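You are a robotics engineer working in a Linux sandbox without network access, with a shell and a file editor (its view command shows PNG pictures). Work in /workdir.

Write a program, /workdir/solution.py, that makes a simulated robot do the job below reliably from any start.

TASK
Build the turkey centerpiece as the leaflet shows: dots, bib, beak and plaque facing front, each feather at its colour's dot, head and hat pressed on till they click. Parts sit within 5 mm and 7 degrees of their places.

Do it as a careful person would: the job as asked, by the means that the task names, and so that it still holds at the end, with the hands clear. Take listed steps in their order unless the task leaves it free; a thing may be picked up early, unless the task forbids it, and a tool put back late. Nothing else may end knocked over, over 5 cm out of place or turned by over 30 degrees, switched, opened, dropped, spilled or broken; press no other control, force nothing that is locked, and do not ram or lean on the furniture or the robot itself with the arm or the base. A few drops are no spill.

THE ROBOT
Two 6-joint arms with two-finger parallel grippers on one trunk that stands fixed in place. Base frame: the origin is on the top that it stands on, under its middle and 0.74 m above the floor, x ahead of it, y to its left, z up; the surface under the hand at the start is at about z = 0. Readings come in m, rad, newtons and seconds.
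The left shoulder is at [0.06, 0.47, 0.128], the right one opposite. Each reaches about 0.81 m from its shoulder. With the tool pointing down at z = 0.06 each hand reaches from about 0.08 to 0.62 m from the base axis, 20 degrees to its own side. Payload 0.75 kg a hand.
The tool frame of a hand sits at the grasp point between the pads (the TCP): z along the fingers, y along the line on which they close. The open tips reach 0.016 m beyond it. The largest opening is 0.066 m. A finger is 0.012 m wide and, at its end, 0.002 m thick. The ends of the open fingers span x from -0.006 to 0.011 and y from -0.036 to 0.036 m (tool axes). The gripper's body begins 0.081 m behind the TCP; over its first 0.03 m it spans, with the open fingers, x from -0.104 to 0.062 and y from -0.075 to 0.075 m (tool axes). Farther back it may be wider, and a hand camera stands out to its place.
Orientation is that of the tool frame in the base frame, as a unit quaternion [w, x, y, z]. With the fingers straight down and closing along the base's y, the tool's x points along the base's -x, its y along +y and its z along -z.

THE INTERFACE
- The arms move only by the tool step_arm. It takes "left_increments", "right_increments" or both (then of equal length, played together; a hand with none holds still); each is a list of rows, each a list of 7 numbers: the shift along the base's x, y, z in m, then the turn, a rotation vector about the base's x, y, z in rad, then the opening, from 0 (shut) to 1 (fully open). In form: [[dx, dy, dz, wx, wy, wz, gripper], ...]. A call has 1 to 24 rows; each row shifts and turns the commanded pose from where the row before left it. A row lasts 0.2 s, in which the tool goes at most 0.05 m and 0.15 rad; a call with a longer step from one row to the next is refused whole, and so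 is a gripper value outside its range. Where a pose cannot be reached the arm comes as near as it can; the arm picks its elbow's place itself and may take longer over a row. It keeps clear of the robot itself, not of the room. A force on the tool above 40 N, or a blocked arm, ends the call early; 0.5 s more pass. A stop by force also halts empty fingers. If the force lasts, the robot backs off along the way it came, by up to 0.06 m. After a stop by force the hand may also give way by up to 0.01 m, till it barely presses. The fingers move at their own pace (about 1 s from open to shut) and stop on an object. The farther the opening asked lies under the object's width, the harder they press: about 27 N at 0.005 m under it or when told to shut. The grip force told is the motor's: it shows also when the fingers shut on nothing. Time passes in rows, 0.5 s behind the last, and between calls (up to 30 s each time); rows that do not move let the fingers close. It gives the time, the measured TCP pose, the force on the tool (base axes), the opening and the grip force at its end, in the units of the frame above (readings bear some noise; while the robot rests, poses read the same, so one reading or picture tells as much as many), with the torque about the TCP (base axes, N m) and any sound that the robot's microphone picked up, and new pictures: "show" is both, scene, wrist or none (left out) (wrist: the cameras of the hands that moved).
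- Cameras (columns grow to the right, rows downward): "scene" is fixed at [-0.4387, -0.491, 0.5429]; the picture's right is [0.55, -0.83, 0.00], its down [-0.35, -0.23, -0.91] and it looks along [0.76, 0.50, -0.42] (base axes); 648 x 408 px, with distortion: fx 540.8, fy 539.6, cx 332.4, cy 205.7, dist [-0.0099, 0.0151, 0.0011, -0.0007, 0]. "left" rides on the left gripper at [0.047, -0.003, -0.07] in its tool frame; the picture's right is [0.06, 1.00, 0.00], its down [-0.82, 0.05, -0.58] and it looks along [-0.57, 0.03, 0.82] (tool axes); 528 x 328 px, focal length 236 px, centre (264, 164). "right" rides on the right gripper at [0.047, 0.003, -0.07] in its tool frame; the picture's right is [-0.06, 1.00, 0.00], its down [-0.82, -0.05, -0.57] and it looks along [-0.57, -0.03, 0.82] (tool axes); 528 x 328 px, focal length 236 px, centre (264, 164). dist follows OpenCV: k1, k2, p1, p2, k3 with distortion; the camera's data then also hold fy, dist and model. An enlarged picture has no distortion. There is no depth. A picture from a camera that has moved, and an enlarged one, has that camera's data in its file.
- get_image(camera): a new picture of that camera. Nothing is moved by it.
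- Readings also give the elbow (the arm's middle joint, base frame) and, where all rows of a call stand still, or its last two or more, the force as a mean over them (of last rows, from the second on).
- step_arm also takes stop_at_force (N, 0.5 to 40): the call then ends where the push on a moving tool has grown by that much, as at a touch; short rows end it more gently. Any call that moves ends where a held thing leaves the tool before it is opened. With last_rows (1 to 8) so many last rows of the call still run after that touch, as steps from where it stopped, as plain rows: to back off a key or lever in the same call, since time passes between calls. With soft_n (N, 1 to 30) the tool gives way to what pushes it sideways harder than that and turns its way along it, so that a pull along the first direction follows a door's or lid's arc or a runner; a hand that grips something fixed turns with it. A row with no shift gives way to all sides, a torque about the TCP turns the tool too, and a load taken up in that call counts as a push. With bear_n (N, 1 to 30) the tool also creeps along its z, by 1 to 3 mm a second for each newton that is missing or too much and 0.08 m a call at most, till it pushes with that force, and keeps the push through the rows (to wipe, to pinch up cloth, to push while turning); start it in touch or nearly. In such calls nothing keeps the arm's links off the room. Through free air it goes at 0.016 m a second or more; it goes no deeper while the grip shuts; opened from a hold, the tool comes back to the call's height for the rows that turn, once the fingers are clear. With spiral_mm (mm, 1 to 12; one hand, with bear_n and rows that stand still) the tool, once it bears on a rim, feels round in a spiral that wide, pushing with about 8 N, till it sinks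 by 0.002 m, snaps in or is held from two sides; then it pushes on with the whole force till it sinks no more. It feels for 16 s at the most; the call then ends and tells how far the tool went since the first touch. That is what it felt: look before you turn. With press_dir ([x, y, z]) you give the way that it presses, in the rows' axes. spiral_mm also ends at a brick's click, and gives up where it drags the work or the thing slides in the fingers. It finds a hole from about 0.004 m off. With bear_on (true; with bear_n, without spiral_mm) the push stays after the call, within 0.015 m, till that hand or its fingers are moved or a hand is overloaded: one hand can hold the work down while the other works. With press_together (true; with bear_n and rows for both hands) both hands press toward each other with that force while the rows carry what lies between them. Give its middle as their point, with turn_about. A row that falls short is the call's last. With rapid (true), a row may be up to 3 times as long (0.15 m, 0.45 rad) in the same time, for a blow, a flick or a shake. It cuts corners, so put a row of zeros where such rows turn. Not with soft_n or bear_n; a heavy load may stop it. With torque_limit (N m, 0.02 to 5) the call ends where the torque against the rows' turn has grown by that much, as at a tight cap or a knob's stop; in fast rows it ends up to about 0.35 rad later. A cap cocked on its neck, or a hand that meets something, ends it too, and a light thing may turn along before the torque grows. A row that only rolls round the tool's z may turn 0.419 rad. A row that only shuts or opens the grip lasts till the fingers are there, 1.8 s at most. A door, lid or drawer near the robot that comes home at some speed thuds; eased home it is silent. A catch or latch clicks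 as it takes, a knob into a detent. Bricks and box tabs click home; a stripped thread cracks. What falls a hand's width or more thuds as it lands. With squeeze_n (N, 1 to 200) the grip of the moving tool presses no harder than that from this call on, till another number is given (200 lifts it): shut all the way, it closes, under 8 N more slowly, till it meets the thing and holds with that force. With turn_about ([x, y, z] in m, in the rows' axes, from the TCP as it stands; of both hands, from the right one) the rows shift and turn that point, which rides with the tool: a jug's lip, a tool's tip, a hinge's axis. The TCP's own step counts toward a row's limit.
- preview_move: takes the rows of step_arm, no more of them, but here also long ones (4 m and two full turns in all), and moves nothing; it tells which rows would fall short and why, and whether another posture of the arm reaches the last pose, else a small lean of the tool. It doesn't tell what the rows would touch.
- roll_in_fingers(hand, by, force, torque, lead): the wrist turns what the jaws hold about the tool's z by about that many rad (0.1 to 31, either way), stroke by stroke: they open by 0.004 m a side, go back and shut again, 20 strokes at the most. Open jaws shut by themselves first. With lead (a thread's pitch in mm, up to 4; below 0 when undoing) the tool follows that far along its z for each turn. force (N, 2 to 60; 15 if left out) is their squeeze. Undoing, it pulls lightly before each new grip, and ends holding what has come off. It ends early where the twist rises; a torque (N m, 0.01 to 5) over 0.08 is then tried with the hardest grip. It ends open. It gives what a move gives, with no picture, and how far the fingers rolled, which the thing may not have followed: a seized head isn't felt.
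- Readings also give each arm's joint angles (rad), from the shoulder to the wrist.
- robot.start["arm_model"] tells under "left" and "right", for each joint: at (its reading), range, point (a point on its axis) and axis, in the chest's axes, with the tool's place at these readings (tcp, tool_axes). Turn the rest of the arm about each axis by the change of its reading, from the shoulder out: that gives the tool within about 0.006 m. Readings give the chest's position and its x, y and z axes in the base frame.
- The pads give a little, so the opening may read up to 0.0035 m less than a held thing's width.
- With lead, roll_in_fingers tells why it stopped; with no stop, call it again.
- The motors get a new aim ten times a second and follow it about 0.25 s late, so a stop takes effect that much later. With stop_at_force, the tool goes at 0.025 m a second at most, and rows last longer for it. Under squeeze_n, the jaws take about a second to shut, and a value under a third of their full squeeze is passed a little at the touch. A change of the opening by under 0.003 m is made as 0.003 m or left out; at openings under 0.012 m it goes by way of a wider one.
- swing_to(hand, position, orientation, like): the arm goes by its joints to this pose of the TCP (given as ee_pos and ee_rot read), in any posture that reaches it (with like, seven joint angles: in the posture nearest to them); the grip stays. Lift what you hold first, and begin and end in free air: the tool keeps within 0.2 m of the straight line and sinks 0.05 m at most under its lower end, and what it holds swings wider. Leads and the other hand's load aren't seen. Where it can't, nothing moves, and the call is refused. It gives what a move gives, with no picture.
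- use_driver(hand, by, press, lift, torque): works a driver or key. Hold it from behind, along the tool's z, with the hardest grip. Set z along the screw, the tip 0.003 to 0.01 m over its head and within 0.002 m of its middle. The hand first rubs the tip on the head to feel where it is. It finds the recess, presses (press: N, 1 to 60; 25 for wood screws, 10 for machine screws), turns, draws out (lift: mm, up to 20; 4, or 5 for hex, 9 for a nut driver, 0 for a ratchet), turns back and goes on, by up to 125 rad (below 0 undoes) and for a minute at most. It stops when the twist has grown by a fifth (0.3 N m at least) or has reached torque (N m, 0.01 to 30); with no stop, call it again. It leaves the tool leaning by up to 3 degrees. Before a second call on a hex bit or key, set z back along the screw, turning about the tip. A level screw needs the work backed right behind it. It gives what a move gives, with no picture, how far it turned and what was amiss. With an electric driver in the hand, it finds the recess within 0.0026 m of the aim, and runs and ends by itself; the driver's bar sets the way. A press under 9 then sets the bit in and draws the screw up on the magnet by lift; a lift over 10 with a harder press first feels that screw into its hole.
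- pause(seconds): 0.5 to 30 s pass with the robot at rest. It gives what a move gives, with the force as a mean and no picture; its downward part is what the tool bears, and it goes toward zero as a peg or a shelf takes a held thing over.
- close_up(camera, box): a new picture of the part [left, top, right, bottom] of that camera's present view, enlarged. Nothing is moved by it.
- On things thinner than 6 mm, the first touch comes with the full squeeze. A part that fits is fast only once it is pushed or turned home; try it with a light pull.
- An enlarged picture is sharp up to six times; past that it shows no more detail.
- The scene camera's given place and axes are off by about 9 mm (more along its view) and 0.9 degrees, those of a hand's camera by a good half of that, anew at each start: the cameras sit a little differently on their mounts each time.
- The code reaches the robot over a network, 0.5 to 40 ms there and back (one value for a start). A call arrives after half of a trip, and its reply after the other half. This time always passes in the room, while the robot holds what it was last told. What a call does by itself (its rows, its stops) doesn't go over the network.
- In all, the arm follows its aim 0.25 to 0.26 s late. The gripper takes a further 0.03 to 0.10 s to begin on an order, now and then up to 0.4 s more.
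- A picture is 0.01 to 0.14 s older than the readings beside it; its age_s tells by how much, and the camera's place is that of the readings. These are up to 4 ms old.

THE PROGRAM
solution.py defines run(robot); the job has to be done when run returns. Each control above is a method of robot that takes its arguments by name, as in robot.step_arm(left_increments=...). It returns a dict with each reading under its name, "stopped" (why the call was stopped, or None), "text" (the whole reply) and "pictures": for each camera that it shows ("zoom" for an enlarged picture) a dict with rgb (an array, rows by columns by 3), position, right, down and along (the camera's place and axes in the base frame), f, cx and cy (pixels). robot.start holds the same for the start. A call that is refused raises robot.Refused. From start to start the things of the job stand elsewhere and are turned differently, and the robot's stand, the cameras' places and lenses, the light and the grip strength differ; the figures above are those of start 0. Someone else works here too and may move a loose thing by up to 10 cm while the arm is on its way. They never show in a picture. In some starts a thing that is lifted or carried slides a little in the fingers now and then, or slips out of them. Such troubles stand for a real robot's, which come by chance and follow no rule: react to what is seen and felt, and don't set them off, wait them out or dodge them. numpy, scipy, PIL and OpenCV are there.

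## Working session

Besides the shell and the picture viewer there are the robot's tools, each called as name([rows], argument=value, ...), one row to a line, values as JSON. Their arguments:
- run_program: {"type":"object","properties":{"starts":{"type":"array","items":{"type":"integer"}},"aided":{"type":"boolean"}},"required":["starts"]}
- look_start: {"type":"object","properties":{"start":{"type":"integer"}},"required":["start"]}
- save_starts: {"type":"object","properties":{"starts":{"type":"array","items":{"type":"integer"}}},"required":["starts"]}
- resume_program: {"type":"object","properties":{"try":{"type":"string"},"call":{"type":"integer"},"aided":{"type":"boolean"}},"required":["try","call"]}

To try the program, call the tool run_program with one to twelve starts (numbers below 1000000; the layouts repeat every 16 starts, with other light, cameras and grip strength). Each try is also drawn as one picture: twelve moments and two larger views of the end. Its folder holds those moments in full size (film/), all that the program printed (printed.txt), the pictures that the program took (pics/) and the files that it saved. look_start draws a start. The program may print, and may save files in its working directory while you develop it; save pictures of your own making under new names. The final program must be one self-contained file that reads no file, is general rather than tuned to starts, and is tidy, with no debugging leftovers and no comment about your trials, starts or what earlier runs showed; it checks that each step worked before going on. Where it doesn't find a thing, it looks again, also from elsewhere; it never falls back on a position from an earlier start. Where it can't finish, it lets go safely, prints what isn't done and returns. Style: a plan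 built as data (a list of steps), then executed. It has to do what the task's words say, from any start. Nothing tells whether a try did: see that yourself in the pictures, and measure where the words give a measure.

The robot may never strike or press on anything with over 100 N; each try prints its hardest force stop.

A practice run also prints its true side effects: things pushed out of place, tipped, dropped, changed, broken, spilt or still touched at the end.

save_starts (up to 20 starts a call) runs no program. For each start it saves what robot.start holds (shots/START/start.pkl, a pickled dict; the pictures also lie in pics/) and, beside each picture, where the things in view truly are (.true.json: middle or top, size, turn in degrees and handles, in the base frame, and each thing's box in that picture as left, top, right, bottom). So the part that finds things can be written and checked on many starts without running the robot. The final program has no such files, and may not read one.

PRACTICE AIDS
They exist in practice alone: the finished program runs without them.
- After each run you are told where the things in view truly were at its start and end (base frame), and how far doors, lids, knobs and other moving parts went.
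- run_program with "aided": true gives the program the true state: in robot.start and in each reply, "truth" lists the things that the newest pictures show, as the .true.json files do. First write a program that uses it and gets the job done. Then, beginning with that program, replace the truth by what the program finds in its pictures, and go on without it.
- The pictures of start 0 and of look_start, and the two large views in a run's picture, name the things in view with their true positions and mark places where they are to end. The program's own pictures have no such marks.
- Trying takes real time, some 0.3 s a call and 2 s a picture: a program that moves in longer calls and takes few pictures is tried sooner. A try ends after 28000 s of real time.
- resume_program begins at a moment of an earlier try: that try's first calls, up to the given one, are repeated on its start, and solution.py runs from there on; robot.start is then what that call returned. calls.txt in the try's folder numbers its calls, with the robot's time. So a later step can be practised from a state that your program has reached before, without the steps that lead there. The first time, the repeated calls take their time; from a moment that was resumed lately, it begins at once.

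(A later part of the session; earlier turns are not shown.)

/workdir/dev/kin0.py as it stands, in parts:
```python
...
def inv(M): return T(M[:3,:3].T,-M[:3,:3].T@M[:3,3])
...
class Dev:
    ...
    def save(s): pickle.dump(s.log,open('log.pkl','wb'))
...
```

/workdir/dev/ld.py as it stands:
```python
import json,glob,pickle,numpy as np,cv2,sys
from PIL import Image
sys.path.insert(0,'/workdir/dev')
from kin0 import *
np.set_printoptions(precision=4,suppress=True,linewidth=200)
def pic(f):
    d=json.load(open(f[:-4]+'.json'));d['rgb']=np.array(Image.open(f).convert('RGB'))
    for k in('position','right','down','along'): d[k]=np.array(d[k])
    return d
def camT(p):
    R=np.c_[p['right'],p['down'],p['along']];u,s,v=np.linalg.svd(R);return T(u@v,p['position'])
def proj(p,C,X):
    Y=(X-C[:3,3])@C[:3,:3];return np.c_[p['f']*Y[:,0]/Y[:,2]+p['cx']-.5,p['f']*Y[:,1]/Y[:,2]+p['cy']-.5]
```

```bash
mkdir -p /workdir/src; cd /workdir; cat > src/10_geometry.py <<'E'
import itertools
from dataclasses import dataclass, field

import cv2
import numpy as np
from scipy.spatial import ConvexHull
from scipy.spatial.transform import Rotation

MM = 0.001
DEG = np.pi / 180
EX, EY, EZ = np.eye(3)


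# ---------------------------------------------------------------- poses (4 x 4 matrices)

def unit(v):
    return v / np.maximum(np.linalg.norm(v, axis=-1, keepdims=True), 1e-12)


def shift(x=0.0, y=0.0, z=0.0):
    pose = np.eye(4)
    pose[:3, 3] = x, y, z
    return pose


def turn(axis, angle):
    pose = np.eye(4)
    pose[:3, :3] = cv2.Rodrigues(np.asarray(axis, float) * angle)[0]
    return pose


def frame(rotation, origin):
    pose = shift(*origin)
    pose[:3, :3] = rotation
    return pose


def inverse(pose):
    return frame(pose[:3, :3].T, -pose[:3, :3].T @ pose[:3, 3])


def carry(pose, points):
    return np.asarray(points) @ pose[:3, :3].T + pose[:3, 3]


def nudge(pose, step):
    """The pose shifted by step[:3] and turned about its own origin by step[3:], in outer axes."""
    return frame(cv2.Rodrigues(np.array(step[3:], float))[0] @ pose[:3, :3], pose[:3, 3] + step[:3])


def offset(pose, other):
    """The step that nudges pose into other."""
    spin = Rotation.from_matrix(other[:3, :3] @ pose[:3, :3].T).as_rotvec()
    return np.r_[other[:3, 3] - pose[:3, 3], spin]


def apart(pose, other):
    """Distance and angle between two poses."""
    step = offset(pose, other)
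    return np.linalg.norm(step[:3]), np.linalg.norm(step[3:])


def heading(pose):
    return np.arctan2(pose[1, 0], pose[0, 0])


def spread(place, angle, axes=np.eye(3)):
    """Covariance of a step, from standard deviations along and about the given axes."""
    both = np.kron(np.eye(2), axes)
    sigma = np.r_[np.broadcast_to(place, 3), np.broadcast_to(angle, 3)]
    return both @ np.diag(sigma ** 2) @ both.T


def lever(arm):
    """Maps a step about one point to the same step about a point that lies arm away from it."""
    matrix = np.eye(6)
    matrix[:3, 3:] = np.cross(np.eye(3), arm).T
    return matrix
E
cat > src/20_solids.py <<'E'


# ---------------------------------------------------------------- shapes made of convex solids

class Solid:
    """A convex piece of one paint."""

    def __init__(self, points, paint, outlined=True):
        self.points, self.paint, self.outlined = np.asarray(points, float), paint, outlined
        self.planes = np.unique(ConvexHull(self.points).equations.round(7), axis=0)
        self.centre = (self.points.max(0) + self.points.min(0)) / 2
        self.radius = np.linalg.norm(self.points - self.centre, axis=1).max()

    def hit(self, eye, rays):
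        """Distance along each unit ray at which it enters the solid; infinite where it misses."""
        depth = np.full(len(rays), np.inf)
        to_centre = self.centre - eye
        near = np.nonzero(to_centre @ to_centre - (rays @ to_centre) ** 2 < self.radius ** 2)[0]
        if len(near):
            slope = rays[near] @ self.planes[:, :3].T
            cut = -(self.planes[:, :3] @ eye + self.planes[:, 3]) / np.where(slope == 0, 1e-12, slope)
            enter = np.where(slope < 0, cut, -np.inf).max(1)
            leave = np.where(slope >= 0, cut, np.inf).min(1)
            depth[near] = np.where((enter < leave) & (enter > 0), enter, np.inf)
        return depth

    def distance(self, points):
        """Signed distance of points from the solid (a lower bound beyond its corners)."""
        return (points @ self.planes[:, :3].T + self.planes[:, 3]).max(1)


@dataclass
class Mark:
    """A closed line on a surface (a hole's rim, a painted patch), anticlockwise seen from outside."""
    points: np.ndarray
    inner: str
    outer: str
    hole: bool = False
    facing: np.ndarray = field(init=False)

    def __post_init__(self):
        self.facing = unit(np.cross(self.points, np.roll(self.points, -1, 0)).sum(0))


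class Shape:
    def __init__(self, solids, marks=(), creases=()):
        """creases: sharp edges as (end, other end, one face's normal, the other's, paint)."""
        self.solids, self.marks, self.creases = list(solids), list(marks), list(creases)
        self.points = np.vstack([solid.points for solid in self.solids])


def box(x, y, z):
    return np.array(list(itertools.product(x, y, z)), float)


def oblong(half_x, half_y, y=0.0, z=0.0):
    return np.array([[-half_x, y - half_y, z], [half_x, y - half_y, z],
                     [half_x, y + half_y, z], [-half_x, y + half_y, z]])


def ring(radius, z=0.0, count=24):
    angle = np.arange(count) * 2 * np.pi / count
    return np.c_[radius * np.cos(angle), radius * np.sin(angle), np.full(count, z)]


def lathe(profile, count=24):
    return np.vstack([ring(radius, z, count) for radius, z in profile])


def ellipsoid(centre, radii, count=20):
    angle = np.linspace(0.06, np.pi - 0.06, count // 2 + 2)
    return lathe(zip(np.sin(angle), np.cos(angle)), count) * radii + centre


def slab(outline, half):
    """An outline in the x-z plane, made thick along y."""
    return np.array([[x, y, z] for y in (-half, half) for x, z in outline])


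def box_creases(x, y, z, paint):
    found = []
    for along in range(3):
        a, b = (along + 1) % 3, (along + 2) % 3
        for i, j in itertools.product((0, 1), repeat=2):
            ends = np.zeros((2, 3))
            ends[:, along], ends[:, a], ends[:, b] = (x, y, z)[along], (x, y, z)[a][i], (x, y, z)[b][j]
            found.append((*ends, np.eye(3)[a] * (2 * i - 1), np.eye(3)[b] * (2 * j - 1), paint))
    return found


def slab_creases(outline, half, paint):
    """The rims of both faces of a slab whose outline runs anticlockwise in x, z."""
    found = []
    for (x0, z0), (x1, z1) in zip(outline, np.roll(outline, -1, 0)):
        side = unit(np.array([z1 - z0, 0, x0 - x1]))
        for sign in (-1, 1):
            ends = np.array([[x0, sign * half, z0], [x1, sign * half, z1]])
            found.append((*ends, side, sign * EY, paint))
    return found
E
cat > src/40_vision.py <<'E'


# ---------------------------------------------------------------- fitting shapes to pictures

class View:
    """One picture, with its camera's pose and the gains that make its colours neutral."""

    def __init__(self, picture, camera, gains):
        self.camera = camera
        self.rgb = picture["rgb"].astype(np.float32) * np.float32(gains) / 255
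        self.focal = picture["f"]
        self.centre = np.array([picture["cx"], picture["cy"]]) - 0.5
        self.size = np.array(self.rgb.shape[1::-1])
        self.blurred = {}

    def project(self, points):
        local = (points - self.camera[:3, 3]) @ self.camera[:3, :3]
        depth = np.maximum(local[..., 2:], 0.002)
        return local[..., :2] / depth * self.focal + self.centre, local[..., 2]

    def rays(self, pixels):
        local = np.c_[(pixels - self.centre) / self.focal, np.ones(len(pixels))]
        return unit(local) @ self.camera[:3, :3].T

    def shows(self, pixels, margin=2):
        return np.all((pixels >= margin) & (pixels <= self.size - 1 - margin), axis=-1)

    def colours(self, pixels, blur=0.6):
        """Colours at an array of pixel places (rows x columns x 2)."""
        blur = round(blur, 1)
        if blur not in self.blurred:
            self.blurred[blur] = cv2.GaussianBlur(self.rgb, (0, 0), blur)
        return cv2.remap(self.blurred[blur], pixels.astype(np.float32), None, cv2.INTER_LINEAR,
                         borderMode=cv2.BORDER_REPLICATE)


def tone(rgb):
    """Brightness and two colour coordinates that shading leaves nearly unchanged."""
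    red, green, blue = np.moveaxis(rgb, -1, 0)
    total = red + green + blue + 0.05
    return np.stack([np.log(total / 3), (red - green) / total, (green - blue) / total], -1)


def likeness(tones, paint):
    """How much each tone looks like the paint, from 0 to 1."""
    mean, weights = PAINTS[paint]
    miss = (tones - mean) @ weights
    return 1 / (1 + ((miss * miss).sum(-1) / 12) ** 2)


def trace(view, pixels, things):
    """Depth and solid that each pixel sees among things, a list of (shape, pose)."""
    rays = view.rays(pixels)
    depth, seen = np.full(len(rays), np.inf), np.full(len(rays), None)
    for shape, pose in things:
        eye, local = carry(inverse(pose), view.camera[:3, 3]), rays @ pose[:3, :3]
        for solid in shape.solids:
            here = solid.hit(eye, local)
            nearer = here < depth
            depth[nearer], seen[nearer] = here[nearer], solid
    return depth, seen


def edge_segments(view, shape, pose):
    """Stretches of edge that face the camera: (end, other end, solid, inner paint, outer paint, hole).
    Walking along one in the picture, its inner side lies to the right."""
    eye = carry(inverse(pose), view.camera[:3, 3])
    found = []
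    for solid in shape.solids:
        if solid.outlined:
            pixels, depth = view.project(carry(pose, solid.points))
            loop = cv2.convexHull(pixels.astype(np.float32), returnPoints=False).ravel()
            found += [(solid.points[a], solid.points[b], solid, solid.paint, None, False)
                      for a, b in zip(loop, np.roll(loop, -1)) if min(depth[a], depth[b]) > 0.01]
    for mark in shape.marks:
        if unit(eye - mark.points.mean(0)) @ mark.facing > 0.2:
            found += [(b, a, None, mark.inner, mark.outer, mark.hole)
                      for a, b in zip(mark.points, np.roll(mark.points, -1, 0))]
    for a, b, one, other, paint in shape.creases:
        towards = unit(eye - a)
        if min(towards @ one, towards @ other) > 0.15:
            found.append((a, b, None, paint, paint, False))
    return found


@dataclass
class Edges:
    """Visible edge points of a shape, with the paints expected on both sides of each."""
    points: np.ndarray
    pixels: np.ndarray
    normals: np.ndarray
    inner: np.ndarray
    outer: np.ndarray
    hole: np.ndarray


def visible_edges(view, shape, pose, others, count=400):
    segments = edge_segments(view, shape, pose)
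    if not segments:
        return None
    start, end, solid, inner, outer, hole = (np.array(column) for column in zip(*segments))
    start, end = carry(pose, start), carry(pose, end)
    first, last = view.project(start)[0], view.project(end)[0]
    reach = np.cumsum(np.minimum(np.linalg.norm(last - first, axis=1), 1000))
    along = np.arange(0.5, reach[-1], np.clip(reach[-1] / count, 1.5, 6))
    which = np.searchsorted(reach, along)
    part = (reach[which] - along) / np.diff(reach, prepend=0)[which]
    points = end[which] + part[:, None] * (start - end)[which]
    pixels, depth = view.project(points)
    keep = view.shows(pixels) & (depth > 0.01)
    which, points, pixels = which[keep], points[keep], pixels[keep]
    normals = unit(last - first)[which] @ np.array([[0, -1], [1, 0]])
    things = [(shape, pose), *others]
    distance = np.linalg.norm(points - view.camera[:3, 3], axis=1)
    depth_in, seen_in = trace(view, pixels - 0.7 * normals, things)
    depth_out, seen_out = trace(view, pixels + 2.0 * normals, things)
    drawn = np.equal(solid[which], None)
    slack = 2 * MM + 10 * distance / view.focal
    keep = np.where(drawn, np.minimum(depth_in, depth_out) > distance - slack,
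                    (seen_in == solid[which]) & (depth_out > distance - 0.5 * MM))
    behind = np.array(["any" if seen is None else seen.paint for seen in seen_out], object)
    outer = np.where(drawn, outer[which], behind)
    if keep.sum() < 8:
        return None
    return Edges(points[keep], pixels[keep], normals[keep], inner[which][keep], outer[keep], hole[which][keep])


def edge_evidence(view, edges, across):
    """How much each place across each edge point (offsets in pixels) looks like that edge, 0 to 1."""
    step = across[1] - across[0]
    side = max(1, int(round(2.0 / step)))
    wide = np.r_[across[0] - step * np.arange(side, 0, -1), across, across[-1] + step * np.arange(1, side + 1)]
    places = edges.pixels[:, None] + wide[:, None] * edges.normals[:, None]
    tangent = edges.normals[:, None, ::-1] * [1, -1]
    rgb = sum(view.colours(places + k * tangent, max(0.6, 0.5 * step)) for k in (-1.2, 0, 1.2)) / 3
    change = np.gradient(np.log(rgb + 0.08), axis=1)[:, side:-side] / min(step, 1.0)
    strength = np.linalg.norm(change, axis=2)
    tones = tone(rgb)
    before, after = tones[:, :-2 * side], tones[:, 2 * side:]
    fits = np.zeros_like(strength)
    for inner, outer in set(zip(edges.inner, edges.outer)):
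        rows = (edges.inner == inner) & (edges.outer == outer)
        if outer == inner:
            beyond = 0.6 * likeness(after[rows], inner)
        elif outer == "any":
            beyond = 1 - 0.8 * likeness(after[rows], inner)
        else:
            beyond = 0.15 + 0.85 * likeness(after[rows], outer)
        fits[rows] = likeness(before[rows], inner) * beyond
    fits[edges.hole] *= np.where(change[edges.hole].sum(2) > 0, 1.4, 0.1)
    peak = cv2.dilate(strength, np.ones((1, 2 * side + 1), np.uint8))
    crest = (strength / (peak + 1e-6)) ** 4
    return fits * crest * peak ** 2 / (peak ** 2 + 0.035 ** 2) * view.shows(places[:, side:-side], 1)


def edge_motion(view, edges, pose):
    """How far each edge point moves across its edge, in pixels, per unit of a step of the pose."""
    axes = view.camera[:3, :3]
    local = (edges.points - view.camera[:3, 3]) @ axes
    outward = np.c_[edges.normals, -(edges.normals * local[:, :2]).sum(1) / local[:, 2]]
    slide = view.focal / local[:, 2:] * outward @ axes.T
    return np.c_[slide, np.cross(edges.points - pose[:3, 3], slide)]


def best_guess(motion, evidence, across, cov, random):
    """Random search for the step that lays most edge points on evidence."""
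    rows = np.arange(len(motion))[:: max(1, len(motion) // 200)]
    motion, evidence, step = motion[rows], evidence[rows].astype(np.float32), across[1] - across[0]
    root = np.linalg.cholesky(cov)
    seeds, width = np.zeros((1, 6)), 1.0
    for count, soft in ((4000, 2.0), (2000, 1.4), (1500, 1.0), (1000, 0.7)):
        trials = np.r_[seeds, seeds[random.integers(len(seeds), size=count)] + width * random.normal(size=(count, 6))]
        smooth = cv2.GaussianBlur(evidence, (0, 1), soft) * soft
        smooth[:, [0, -1]] = 0
        index = np.clip(np.rint((trials @ root.T @ motion.T - across[0]) / step), 0, len(across) - 1).astype(int)
        score = smooth[np.arange(len(rows)), index].mean(1) * (1 - 0.006 * (trials ** 2).sum(1))
        seeds, width = trials[np.argsort(-score)[:25]], width * 0.4
    return root @ seeds[0]


@dataclass
class Fit:
    pose: np.ndarray
    cov: np.ndarray
    support: float = 0.0
    count: int = 0


def fit(view, shape, pose, cov, others=(), rounds=4):
    """The pose near the expected one at which the shape's edges lie on those in the picture.
    Its support is the share of the visible edge that the picture bears out."""
    expected, prior = pose, np.linalg.inv(cov)
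    result, reach = Fit(pose, cov), None
    for stage in range(rounds):
        edges = visible_edges(view, shape, pose, others)
        if edges is None:
            return Fit(expected, cov)
        motion = edge_motion(view, edges, pose)
        scale = view.focal / np.linalg.norm(edges.points - view.camera[:3, 3], axis=1).mean()
        noise = np.hypot(0.6, 0.15 * MM * scale)
        if reach is None:
            reach = min(3 * np.sqrt(((motion @ cov) * motion).sum(1)).mean(), 90)
        reach = max(reach, 4 * noise, 4)
        across = np.linspace(-reach, reach, 61 if reach > 15 else 41)
        evidence = edge_evidence(view, edges, across)
        step = np.zeros(6)
        if stage == 0 and reach > 5 * noise:
            step = best_guess(motion, evidence, across, cov, np.random.default_rng(0))
        drift = offset(expected, pose)
        for width in np.maximum(np.array([0.2, 0.14, 0.1, 0.07, 0.05, 0.05]) * reach, 1.5 * noise):
            near = evidence * np.exp(-0.5 * ((across - (motion @ step)[:, None]) / width) ** 2)
            target = (near ** 2 * across).sum(1) / ((near ** 2).sum(1) + 1e-9)
            weight = near.max(1) * min(1.0, 80 / len(motion)) / max(noise, 0.5 * width) ** 2
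            information = prior + (motion.T * weight) @ motion
            step = np.linalg.solve(information, (motion.T * weight) @ target - prior @ drift)
        pose = nudge(pose, step)
        result = Fit(pose, np.linalg.inv(information), float(np.minimum(near.max(1) / 0.4, 1).mean()), len(motion))
        reach *= 0.35
    return result
E
cat > dev/shapes0.py <<'E'
# parametrised shapes for measuring (mm)
from core import *
COLOURS = ("purple", "red", "orange", "yellow", "green", "teal", "pink")
def plinth(P):
    e=((-105*MM,105*MM),(-82*MM,82*MM),(0,32*MM))
    return Shape([Solid(box(*e),'walnut')],[Mark(oblong(P[a+'x']*MM,P[a+'w']*MM,P[a+'y']*MM,32*MM),'walnut','walnut',True) for a in('f','b','p')],box_creases(*e,'walnut'))
plinth.P=dict(fx=67.5,fw=11,fy=58,bx=18.5,bw=14.5,by=0,px=61.5,pw=7.5,py=-62)
def fan(P):
    R=P['R'];a=np.linspace(0,np.pi,25);o=np.r_[[[R,0]],np.c_[R*np.cos(a),P['zc']+R*np.sin(a)],[[-R,0]]]*MM;h=P['h']*MM
    marks=[]
    for k,c in enumerate(COLOURS):
        F=shift(z=P['zc']*MM)@turn(EY,(k-3)*P['step']*DEG)
        marks.append(Mark(carry(F,oblong(P['sx']*MM,P['sy']*MM,0,P['sr']*MM)),'beech','beech',True))
        marks.append(Mark(carry(F@shift(0,-h,P['dr']*MM)@turn(EX,np.pi/2),ring(P['dot']*MM,0,16)),c,'white'))
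    return Shape([Solid(slab(o,h),'beech')],marks,slab_creases(o,h,'beech'))
fan.P=dict(R=66,zc=16,h=9.5,step=21,sx=6.7,sy=5.5,sr=65,dr=53,dot=6)
def feather(P,c='red'):
    side=[(P['x%d'%i],P['z%d'%i]) for i in range(6)];o=np.array(side+[(-x,z) for x,z in side[::-1]])*MM
    return Shape([Solid(slab(o,4*MM),c),Solid(box((-P['q']*MM,P['q']*MM),(-P['qy']*MM,P['qy']*MM),(0,P['z0']*MM)),'quill')],[],slab_creases(o,4*MM,c))
feather.P=dict(x0=7,z0=24,x1=12,z1=50,x2=16,z2=80,x3=15,z3=98,x4=10,z4=112,x5=4,z5=119,q=5,qy=4)
def body(P):
    prof=[(P['r%d'%i]*MM,P['z%d'%i]*MM) for i in range(7)];e=((-P['fx']*MM,P['fx']*MM),(-P['fy']*MM,P['fy']*MM),(0,P['fz']*MM))
    s=[Solid(lathe(prof),'brown'),Solid(lathe([(P['nr']*MM,70*MM),(P['nr']*MM,P['nz']*MM)]),'brown'),Solid(box(*e),'foot'),
       Solid(lathe([(P['pr']*MM,80*MM),(P['pr']*MM,(P['pz']-1)*MM),((P['pr']-1)*MM,P['pz']*MM)],12),'peg')]
    s+=[Solid(ellipsoid(np.array([k*P['wx'],P['wy'],P['wz']])*MM,np.array([P['wa'],P['wb'],P['wc']])*MM),'wing') for k in(-1,1)]
    s+=[Solid(ellipsoid(np.array([0,P['by'],P['bz']])*MM,np.array([P['ba'],P['bb'],P['bc']])*MM),'cream')]
    return Shape(s,[Mark(ring(P['nr']*MM,P['nz']*MM),'brown','brown')],box_creases(*e,'foot'))
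body.P=dict(r0=13,z0=12,r1=21,z1=22,r2=24,z2=34,r3=23.5,z3=45,r4=20,z4=56,r5=14,z5=67,r6=10,z6=73,fx=17,fy=13,fz=12,nr=9,nz=84,pr=2.5,pz=91,wx=24,wy=2,wz=38,wa=4,wb=14,wc=18,by=-20,bz=36,ba=13,bb=6,bc=16)
def head(P):
    zc=P['zc']*MM
    s=[Solid(ellipsoid([0,0,zc],P['r']*MM,32),'face'),Solid(lathe([(P['cr']*MM,30*MM),(P['cr']*MM,P['cz']*MM)]),'face'),
       Solid(lathe([(P['pr']*MM,35*MM),(P['pr']*MM,(P['pz']-1)*MM),((P['pr']-1)*MM,P['pz']*MM)],12),'peg'),
       Solid(carry(turn(EX,np.pi/2),np.r_[ring(P['kr']*MM,17*MM,12)+[0,P['kz']*MM,0],ring(.4*MM,P['kl']*MM,6)+[0,P['kt']*MM,0]]),'beak'),
       Solid(ellipsoid(np.array([P['wx'],P['wy'],P['wz']])*MM,np.array([P['wa'],P['wa'],P['wc']])*MM,12),'red')]
    m=[]
    for k in(-1,1):
        F=shift(z=zc)@turn(EZ,k*P['ea']*DEG)@turn(EX,(90-P['ee'])*DEG)
        m+=[Mark(carry(F,ring(P['er']*MM,P['ed']*MM,12)),'white','face'),Mark(carry(F,ring(P['ir']*MM,P['id']*MM,12)),'black','white')]
    return Shape(s,m)
head.P=dict(zc=18,r=19,cr=6,cz=37,pr=2.5,pz=43,kr=4,kz=18,kl=29,kt=17,wx=2,wy=-18,wz=9,wa=3,wc=6,ea=22,ee=17,er=4.2,ed=18.8,ir=2.2,id=19.5)
def hat(P):
    s=[Solid(lathe([(P['R']*MM,0),(P['R']*MM,P['bz']*MM)],32),'black'),Solid(lathe([(P['r0']*MM,2*MM),(P['r1']*MM,P['z']*MM)],32),'black'),Solid(lathe([(P['g0']*MM,P['bz']*MM),(P['g1']*MM,P['gz']*MM)],32),'gold')]
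    return Shape(s)
hat.P=dict(R=21,bz=3,r0=13,r1=11,z=27,g0=13.3,g1=12.8,gz=8)
def plaque(P):
    e=((-60*MM,60*MM),(-6*MM,6*MM),(0,36*MM));return Shape([Solid(box(*e),'cream')],[],box_creases(*e,'cream'))
plaque.P={}
def holder(P):
    e=((-118*MM,118*MM),(-65*MM,65*MM),(0,26*MM));return Shape([Solid(box(*e),'pine')],[],box_creases(*e,'pine'))
holder.P={}
E
cat > dev/core.py <<'E'
import sys
for f in ['10_geometry','20_solids','40_vision']: exec(compile(open(f'/workdir/src/{f}.py').read(),f,'exec'))
_c=dict(walnut=(125,82,55),beech=(175,128,75),white=(215,205,190),purple=(105,60,135),red=(170,45,45),orange=(205,120,55),yellow=(200,170,50),green=(80,135,65),teal=(45,130,130),pink=(200,125,150),
 quill=(120,85,50),brown=(125,78,50),foot=(170,100,40),peg=(185,140,85),wing=(85,58,42),cream=(205,192,165),face=(155,98,58),beak=(210,160,55),black=(55,55,53),gold=(150,118,55),pine=(170,135,80),finger=(55,55,53))
PAINTS={k:(tone(np.array(v)/255),np.diag([1/.3,1/.022,1/.022])) for k,v in _c.items()}
def draw(view,things,others=(),im=None,col=(0,255,0),scale=1):
    if im is None: im=cv2.resize(np.clip(view.rgb*255,0,255).astype(np.uint8),None,fx=scale,fy=scale,interpolation=cv2.INTER_CUBIC)
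    for i,(s,p) in enumerate(things):
        e=visible_edges(view,s,p,[t for j,t in enumerate(things) if j!=i]+list(others),250)
        if e is not None:
            for u in (e.pixels+.5)*scale-.5: cv2.circle(im,tuple(int(x) for x in np.round(u*16)),10,col,-1,cv2.LINE_AA,4)
    return im
def sheet(ims,out,cols=3,scale=.8,rot=True):
    from PIL import Image
    h=max(i.shape[0] for i in ims);w=max(i.shape[1] for i in ims);rows=(len(ims)+cols-1)//cols;M=np.zeros((h*rows,w*cols,3),np.uint8)
    for k,i in enumerate(ims): M[k//cols*h:k//cols*h+i.shape[0],k%cols*w:k%cols*w+i.shape[1]]=i[::-1,::-1] if rot else i
    Image.fromarray(M).resize((int(M.shape[1]*scale),int(M.shape[0]*scale)),Image.LANCZOS).save(out)
E
cat > dev/a4.py <<'E'
import ld,glob,pickle,time
from shapes0 import *
np.set_printoptions(precision=2,suppress=True,linewidth=200)
run='runs/004_start10';P=shift(.299,-.017,0)@turn(EZ,54*DEG);S=plinth(plinth.P);ims=[];out=[]
log=pickle.load(open(run+'/log.pkl','rb'));qs=[]
for n,a,d in log:
    if 'left_ee_pos' in d: last=d
    if n=='get_image': qs.append(last)
for f,d in zip(sorted(glob.glob(run+'/pics/*_*t.png'))[2:],qs):
    h='left' if 'left' in f else 'right'
    p=ld.pic(f);v=View(p,ld.camT(p),[1,1,1]);L=lever(P[:3,3]-v.camera[:3,3]);t=time.time()
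    r=fit(v,S,P,L@spread(8*MM,2*DEG)@L.T);C=P@inverse(r.pose)@v.camera;e=offset(v.camera,C);A=v.camera[:3,:3].T
    print(f[-13:],'%.2f'%r.support,r.count,'world',e[:3]*1000,e[3:]/DEG,'cam',A@e[:3]*1000,A@e[3:]/DEG,np.array(d[h+'_joint angles']),'%.2fs'%(time.time()-t))
    ims.append(draw(v,[(S,r.pose)]))
sheet(ims[::3][:9],'pics/m1.png')
E
python3 dev/a4.py
```

```text
058_right.png 0.74 336 world [-4.52 -1.81  4.45] [ 0.26 -1.6  -0.33] cam [ 2.9  -0.72 -5.88] [-1.06 -1.18 -0.43] [1.07 0.41 0.   0.99 0.01 1.75 0.  ] 0.08s
061_right.png 0.66 322 world [-3.59 -1.73  3.98] [ 0.29 -1.46 -0.09] cam [ 2.16 -0.47 -5.18] [-1.02 -0.94 -0.56] [1.07 0.46 0.   1.1  0.01 1.59 0.  ] 0.05s
063_right.png 0.77 299 world [-3.57 -2.89  2.82] [ 0.33 -1.34  0.05] cam [ 1.63 -0.29 -5.13] [-0.98 -0.51 -0.83] [ 1.07 -0.07  0.    1.79  0.02  1.1  -0.01] 0.05s
065_right.png 0.88 356 world [-4.35 -2.75  2.37] [ 0.14 -1.08  0.39] cam [ 2.49  0.97 -4.99] [-0.64  0.18 -0.94] [ 1.07 -0.41  0.    2.38  0.04  0.48 -0.04] 0.05s
067_right.png 0.84 315 world [-4.15 -2.46  1.42] [ 0.35 -1.07  0.57] cam [ 2.41  0.13 -4.42] [-0.82  0.39 -0.88] [ 1.08 -0.18  0.    2.31  0.04  0.32 -0.05] 0.04s
070_right.png 0.52 362 world [ -1.19 -14.41  10.9 ] [-1.19 -1.96 -0.24] cam [  4.19   3.77 -17.21] [ 1.48 -1.03 -1.44] [ 0.67  0.07  0.    1.78  0.53  1.14 -1.31] 0.04s
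072_right.png 0.60 351 world [-10.58  -0.46  12.29] [0.74 0.47 0.83] cam [  3.39   6.81 -14.33] [0.21 1.11 0.42] [ 1.5   0.05  0.    1.81 -0.53  1.1   1.3 ] 0.04s
075_right.png 0.75 339 world [-5.8   7.76  3.33] [-0.53 -1.39 -0.57] cam [ 7.65 -2.85 -6.17] [-1.39 -0.76  0.18] [ 1.15  0.5   0.    0.94 -0.01  1.7   1.1 ] 0.04s
077_right.png 0.59 341 world [-7.19  7.34  3.4 ] [ 0.26 -1.88 -0.35] cam [-2.69 -5.93 -8.65] [-0.69  1.2   1.34] [ 1.15  0.74  0.    0.53 -0.02  1.9   2.14] 0.04s
080_right.png 0.73 332 world [-6.65 11.72  7.31] [-0.98 -0.94 -0.53] cam [  8.39  -6.95 -10.78] [-1.42 -0.32 -0.12] [ 1.17  0.1   0.    1.63 -0.05  1.1   1.69] 0.04s
082_right.png 0.71 330 world [-4.03 -1.22  4.35] [ 0.19 -1.54 -0.2 ] cam [ 2.84 -0.14 -5.35] [-0.97 -1.1  -0.53] [ 1.08  0.43  0.    1.06  0.01  1.67 -0.  ] 0.04s
085_right.png 0.56 351 world [5.42 0.14 4.32] [ 0.16 -0.6  -0.1 ] cam [-4.7   0.52 -5.07] [ 0.15 -0.55 -0.26] [ 1.02  0.52  0.    0.91  0.01  1.73 -1.11] 0.04s
087_right.png 0.45 349 world [3.93 2.02 4.81] [ 0.48 -1.11 -0.54] cam [-1.99 -0.21 -6.22] [ 1.08 -0.75  0.15] [ 1.02  0.78  0.    0.45  0.01  1.96 -2.15] 0.04s
090_right.png 0.64 356 world [8.54 1.72 7.4 ] [-0.34 -0.36  0.54] cam [-7.78 -1.98 -8.13] [ 0.3   0.49 -0.46] [ 0.99  0.11  0.    1.61  0.05  1.12 -1.7 ] 0.04s
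092_right.png 0.75 337 world [-4.47 -0.93  4.72] [ 0.13 -1.54 -0.33] cam [ 3.37  0.09 -5.63] [-0.92 -1.22 -0.44] [ 1.08  0.41  0.    0.99  0.01  1.76 -0.01] 0.04s
/096_left.png 0.52 346 world [-8.37 -1.66 -3.97] [-2.76 -0.42  0.19] cam [-7.98 -4.64  1.86] [-2.61 -0.77 -0.69] [ 1.1   0.55  0.    0.82  0.03  1.78 -0.  ] 0.04s
/099_left.png 0.47 290 world [ -6.14 -10.6    0.64] [-1.01  0.61  1.06] cam [-10.65   5.18   3.2 ] [-0.59 -0.25 -1.45] [ 1.1   0.6   0.    0.89  0.03  1.64 -0.  ] 0.04s
/101_left.png 0.54 356 world [-6.43 -3.66 -3.63] [-2.96 -0.2   0.52] cam [-7.24 -3.18  2.31] [-2.69 -0.42 -1.28] [ 1.09  0.02  0.    1.72  0.03  1.06 -0.02] 0.05s
/103_left.png 0.60 388 world [-3.29 -4.8  -0.18] [-2.7  -0.08  0.69] cam [-5.13  0.28  2.74] [-2.46  0.21 -1.3 ] [ 1.09 -0.27  0.    2.33  0.11  0.39 -0.13] 0.04s
/105_left.png 0.57 367 world [-4.46 -6.62 -0.53] [-2.49 -0.32  1.16] cam [-7.01  0.11  3.85] [-2.41  0.75 -1.13] [ 1.09 -0.06  0.    2.24  0.14  0.28 -0.15] 0.04s
/108_left.png 0.67 393 world [-8.12 -5.91 -1.71] [-2.08  1.1  -0.09] cam [-8.41 -4.07 -4.07] [ 0.27 -1.05 -2.09] [ 1.5   0.14  0.    1.74 -0.53  1.05  1.29] 0.05s
/110_left.png 0.27 360 world [ 2.78  9.6  -0.81] [-1.7  -1.26  2.03] cam [ 0.86 -4.92 -8.69] [-1.56  2.41  0.6 ] [ 0.73  0.18  0.    1.7   0.54  1.11 -1.29] 0.05s
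/113_left.png 0.32 331 world [-0.04 14.76 20.1 ] [-1.59  0.53  0.28] cam [ -8.39   0.88 -23.47] [-1.66  0.39  0.03] [ 1.05  0.72  0.    0.62  0.03  1.84 -1.1 ] 0.04s
/115_left.png 0.29 306 world [-0.87 -6.09 -0.14] [-1.75  0.67  0.57] cam [4.62 2.1  3.48] [-1.22  1.52 -0.05] [ 1.04  0.23  0.    1.49  0.04  1.13 -1.67] 0.04s
/118_left.png 0.50 330 world [-8.68 -3.79 -3.55] [-2.44 -0.43  0.45] cam [-9.34 -2.94  2.51] [-2.34 -0.46 -0.81] [ 1.1   0.56  0.    0.89  0.02  1.7  -0.01] 0.04s
/120_left.png 0.68 341 world [-6.38  0.24 -2.22] [-3.3  -0.02 -0.13] cam [ 0.21 -6.49 -1.88] [-0.03 -2.77 -1.81] [ 1.16  0.65  0.    0.73 -0.    1.76  1.1 ] 0.04s
/122_left.png 0.53 336 world [-4.9  -2.26  0.24] [-3.07  0.13  0.1 ] cam [ 0.36 -4.18 -3.41] [ 1.51 -1.76 -2.02] [ 1.2   0.2   0.    1.55 -0.06  1.06  1.68] 0.04s
/125_left.png 0.53 350 world [-8.   -0.23 -4.66] [-3.03 -0.32  0.1 ] cam [-6.94 -5.84  1.85] [-2.79 -0.99 -0.72] [1.11 0.55 0.   0.81 0.03 1.79 0.  ] 0.04s
```

View /workdir/pics/m1.png

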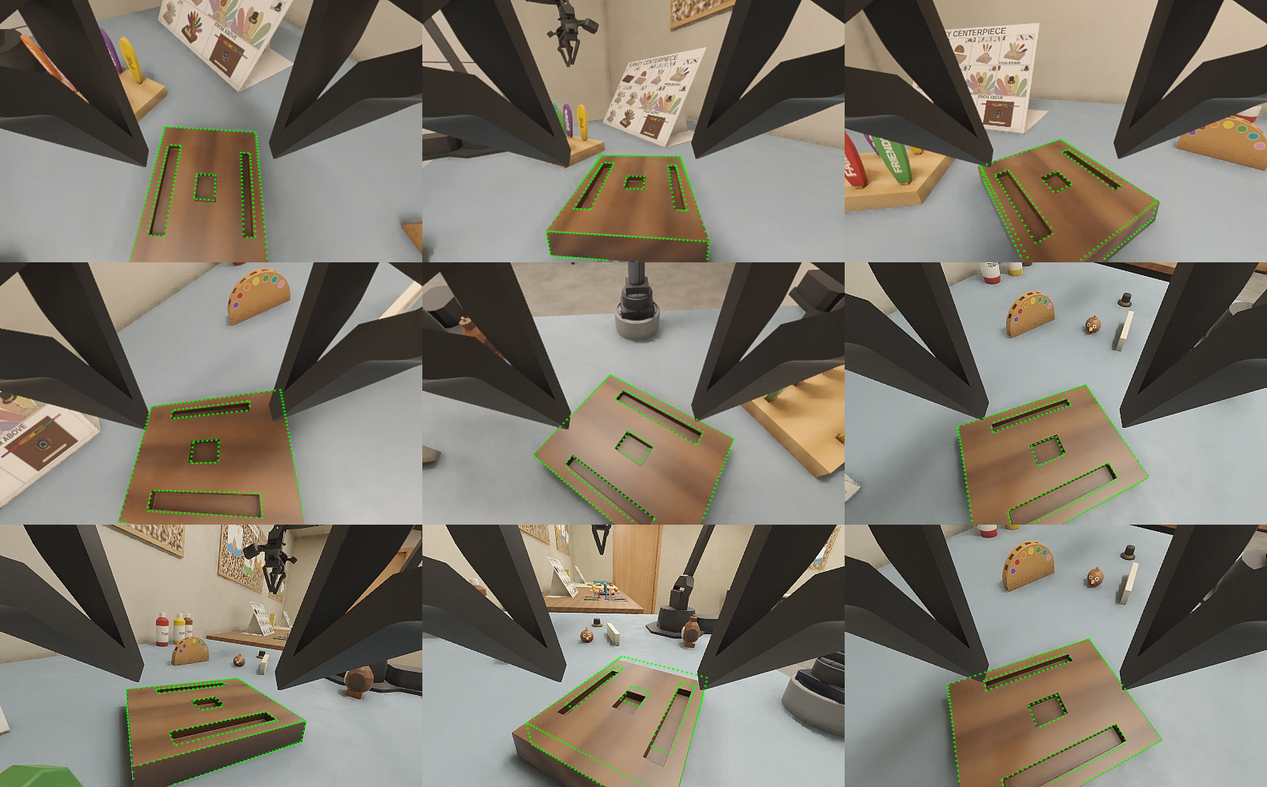

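```bash
cd /workdir; cat > dev/shapefit.py <<'E'
import ld,glob,pickle,time
from shapes0 import *
from scipy.spatial import cKDTree
np.set_printoptions(precision=2,suppress=True,linewidth=200)
def allv(S): return np.vstack([S.points]+[m.points for m in S.marks]+[np.array(c[:2]) for c in S.creases])
def views(files,gains=(1,1,1)):
    out=[]
    for f in files:
        p=ld.pic(f);out.append(View(p,ld.camT(p),gains));out[-1].name=f
    return out
def shapefit(build,P,obs,fixed=(),iters=8,sig=(6*MM,1.5*DEG),reach_mm=(2.5,2,1.5,1,1,.7,.7,.7),verbose=True,minsup=.25):
    """obs: list of dict(view,pose,others)"""
    P=dict(P);keys=[k for k in P if k not in fixed];P0=dict(P)
    for it in range(iters):
        S=build(P);V=allv(S);tree=cKDTree(V);dV=[]
        for k in keys:
            Q=dict(P);Q[k]+=.1;dV.append((allv(build(Q))-V)/.1)
        dV=np.array(dV);H=np.eye(len(keys))/3**2;g=np.array([P0[k]-P[k] for k in keys])/3**2;sup=[]
        for o in obs:
            v=o['view'];L=lever(o['pose'][:3,3]-v.camera[:3,3]);cov=o.get('cov',L@spread(*sig)@L.T)
            SS=build(P,o['arg']) if 'arg' in o else S
            r=fit(v,SS,o['pose'],cov,o.get('others',()));o['fit']=r;sup.append(r.support)
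            if r.support<minsup or not keys: continue
            e=visible_edges(v,SS,r.pose,o.get('others',()),900);J=edge_motion(v,e,r.pose)
            scale=v.focal/np.linalg.norm(e.points-v.camera[:3,3],axis=1).mean();R=max(4,reach_mm[min(it,len(reach_mm)-1)]*MM*scale*1.5)
            ac=np.linspace(-R,R,61);ev=edge_evidence(v,e,ac)*np.exp(-.5*(ac/(R/2))**2);w=ev.max(1);t=(ev**4*ac).sum(1)/((ev**4).sum(1)+1e-12)
            seg=edge_segments(v,SS,r.pose);A=np.array([s[0] for s in seg]);B=np.array([s[1] for s in seg]);X=carry(inverse(r.pose),e.points)
            u=np.clip(((X[:,None]-A)*(B-A)).sum(2)/((B-A)**2).sum(1).clip(1e-14),0,1);d=np.linalg.norm(A+u[...,None]*(B-A)-X[:,None],axis=2);j=d.argmin(1);u=u[np.arange(len(j)),j]
            ia,ib=tree.query(A[j])[1],tree.query(B[j])[1]
            dX=(dV[:,ia]*(1-u)[:,None]+dV[:,ib]*u[:,None])@r.pose[:3,:3].T;K=(dX*J[:,:3]).sum(2).T
            w=w*min(1,200/len(w))/np.hypot(.6,.1*MM*scale)**2;pri=np.linalg.inv(cov)
            Hp=(J.T*w)@J+pri;Hk=(K.T*w)@J;gp=(J.T*w)@t-pri@offset(o['pose'],r.pose)
            H+=(K.T*w)@K-Hk@np.linalg.solve(Hp,Hk.T);g+=(K.T*w)@t-Hk@np.linalg.solve(Hp,gp)
        if keys:
            d=np.linalg.solve(H,g)
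            for k,x in zip(keys,d): P[k]=round(P[k]+x,3)
    if verbose:
        print('support',np.array(sup));sd=np.sqrt(np.diag(np.linalg.inv(H))) if keys else []
        print(', '.join('%s=%.2f(%.2f)'%(k,P[k],s) for k,s in zip(keys,sd)))
    return P
def zooms(run,a,b): return sorted(glob.glob(run+'/pics/*zoom.png'))[a:b]
def at(x,y,yaw,z=0): return shift(x,y,z)@turn(EZ,yaw*DEG)
E
cat > dev/a5.py <<'E'
from shapefit import *
R6='runs/006_start0';R5='runs/005_start0';R2='runs/002_start0'
res={};ims=[]
def go(build,files,pose,fixed=(),show=3,extra=[]):
    obs=[dict(view=v,pose=pose) for v in views(files)]+extra
    P=shapefit(build,build.P,obs,fixed);res[build.__name__]=P
    for o in obs[:show]: ims.append(draw(o['view'],[(build(P),o['fit'].pose)])[:328,:528])
go(plinth,zooms(R6,20,24)+zooms(R2,7,8),at(.206,.073,35),extra=[dict(view=v,pose=at(.299,-.017,54)) for v in views(sorted(glob.glob('runs/004_start10/pics/*right.png'))[1:])])
go(fan,zooms(R5,0,4)+zooms(R6,0,4)+zooms(R2,5,6),at(.428,-.274,-85),['R'])
go(head,zooms(R6,4,8)+zooms(R5,7,9)+zooms(R2,6,7)+zooms(R2,17,18),at(.321,-.241,-143)@shift(y=5*MM),['r'])
go(hat,zooms(R6,8,11),at(.455,-.403,0),['R'])
go(body,zooms(R6,16,20)+zooms(R2,8,9)+zooms(R2,16,17),at(.488,-.025,-89),['pz','z0','z1','z2','z3','z4','z5','z6'])
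pickle.dump(res,open('dev/res.pkl','wb'))
sheet(ims,'pics/m1.png')
E
python3 dev/a5.py
```

```text
support [0.78 0.81 0.7  0.86 0.79 0.98 0.94 0.97 0.98 0.99 0.69 0.67 0.95 0.72 0.93 0.97 0.77 0.55 0.85 0.98]
fx=66.50(0.08), fw=9.95(0.03), fy=56.17(0.04), bx=20.55(0.06), bw=14.54(0.04), by=-1.96(0.05), px=60.52(0.10), pw=6.55(0.02), py=-60.28(0.04)
support [0.77 0.93 0.88 0.76 0.87 0.56 0.85 0.79 0.76]
zc=14.40(0.14), h=9.26(0.02), step=20.07(0.03), sx=6.84(0.03), sy=4.53(0.02), sr=65.80(0.04), dr=54.67(0.05), dot=6.11(0.03)
support [0.8  0.66 0.74 0.2  0.6  0.7  0.08 0.04]
zc=15.43(0.13), cr=6.15(0.05), cz=34.00(0.18), pr=2.55(0.02), pz=41.82(0.12), kr=5.24(0.06), kz=15.29(0.18), kl=28.80(0.09), kt=15.30(0.18), wx=3.65(0.22), wy=-19.00(0.15), wz=8.43(0.42), wa=1.17(0.15), wc=4.18(0.48), ea=24.16(0.12), ee=22.03(0.35), er=4.19(0.03), ed=18.70(0.07), ir=2.17(0.04), id=19.18(0.06)
support [0.81 0.87 0.71]
bz=2.19(0.30), r0=13.70(0.06), r1=11.69(0.05), z=25.44(0.17), g0=13.30(3.00), g1=12.80(3.00), gz=8.00(3.00)
support [0.63 0.71 0.63 0.55 0.71 0.47]
r0=16.89(0.18), r1=23.95(0.11), r2=24.00(3.00), r3=24.75(0.09), r4=20.77(0.09), r5=14.79(0.11), r6=9.21(0.32), fx=20.29(0.05), fy=13.71(0.09), fz=12.55(0.09), nr=9.72(0.04), nz=83.82(0.10), pr=2.53(0.04), wx=25.41(0.06), wy=0.23(0.09), wz=38.23(0.10), wa=4.60(0.07), wb=14.91(0.07), wc=20.22(0.08), by=-21.57(0.14), bz=37.20(0.12), ba=13.91(0.05), bb=4.80(0.20), bc=17.34(0.08)
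```

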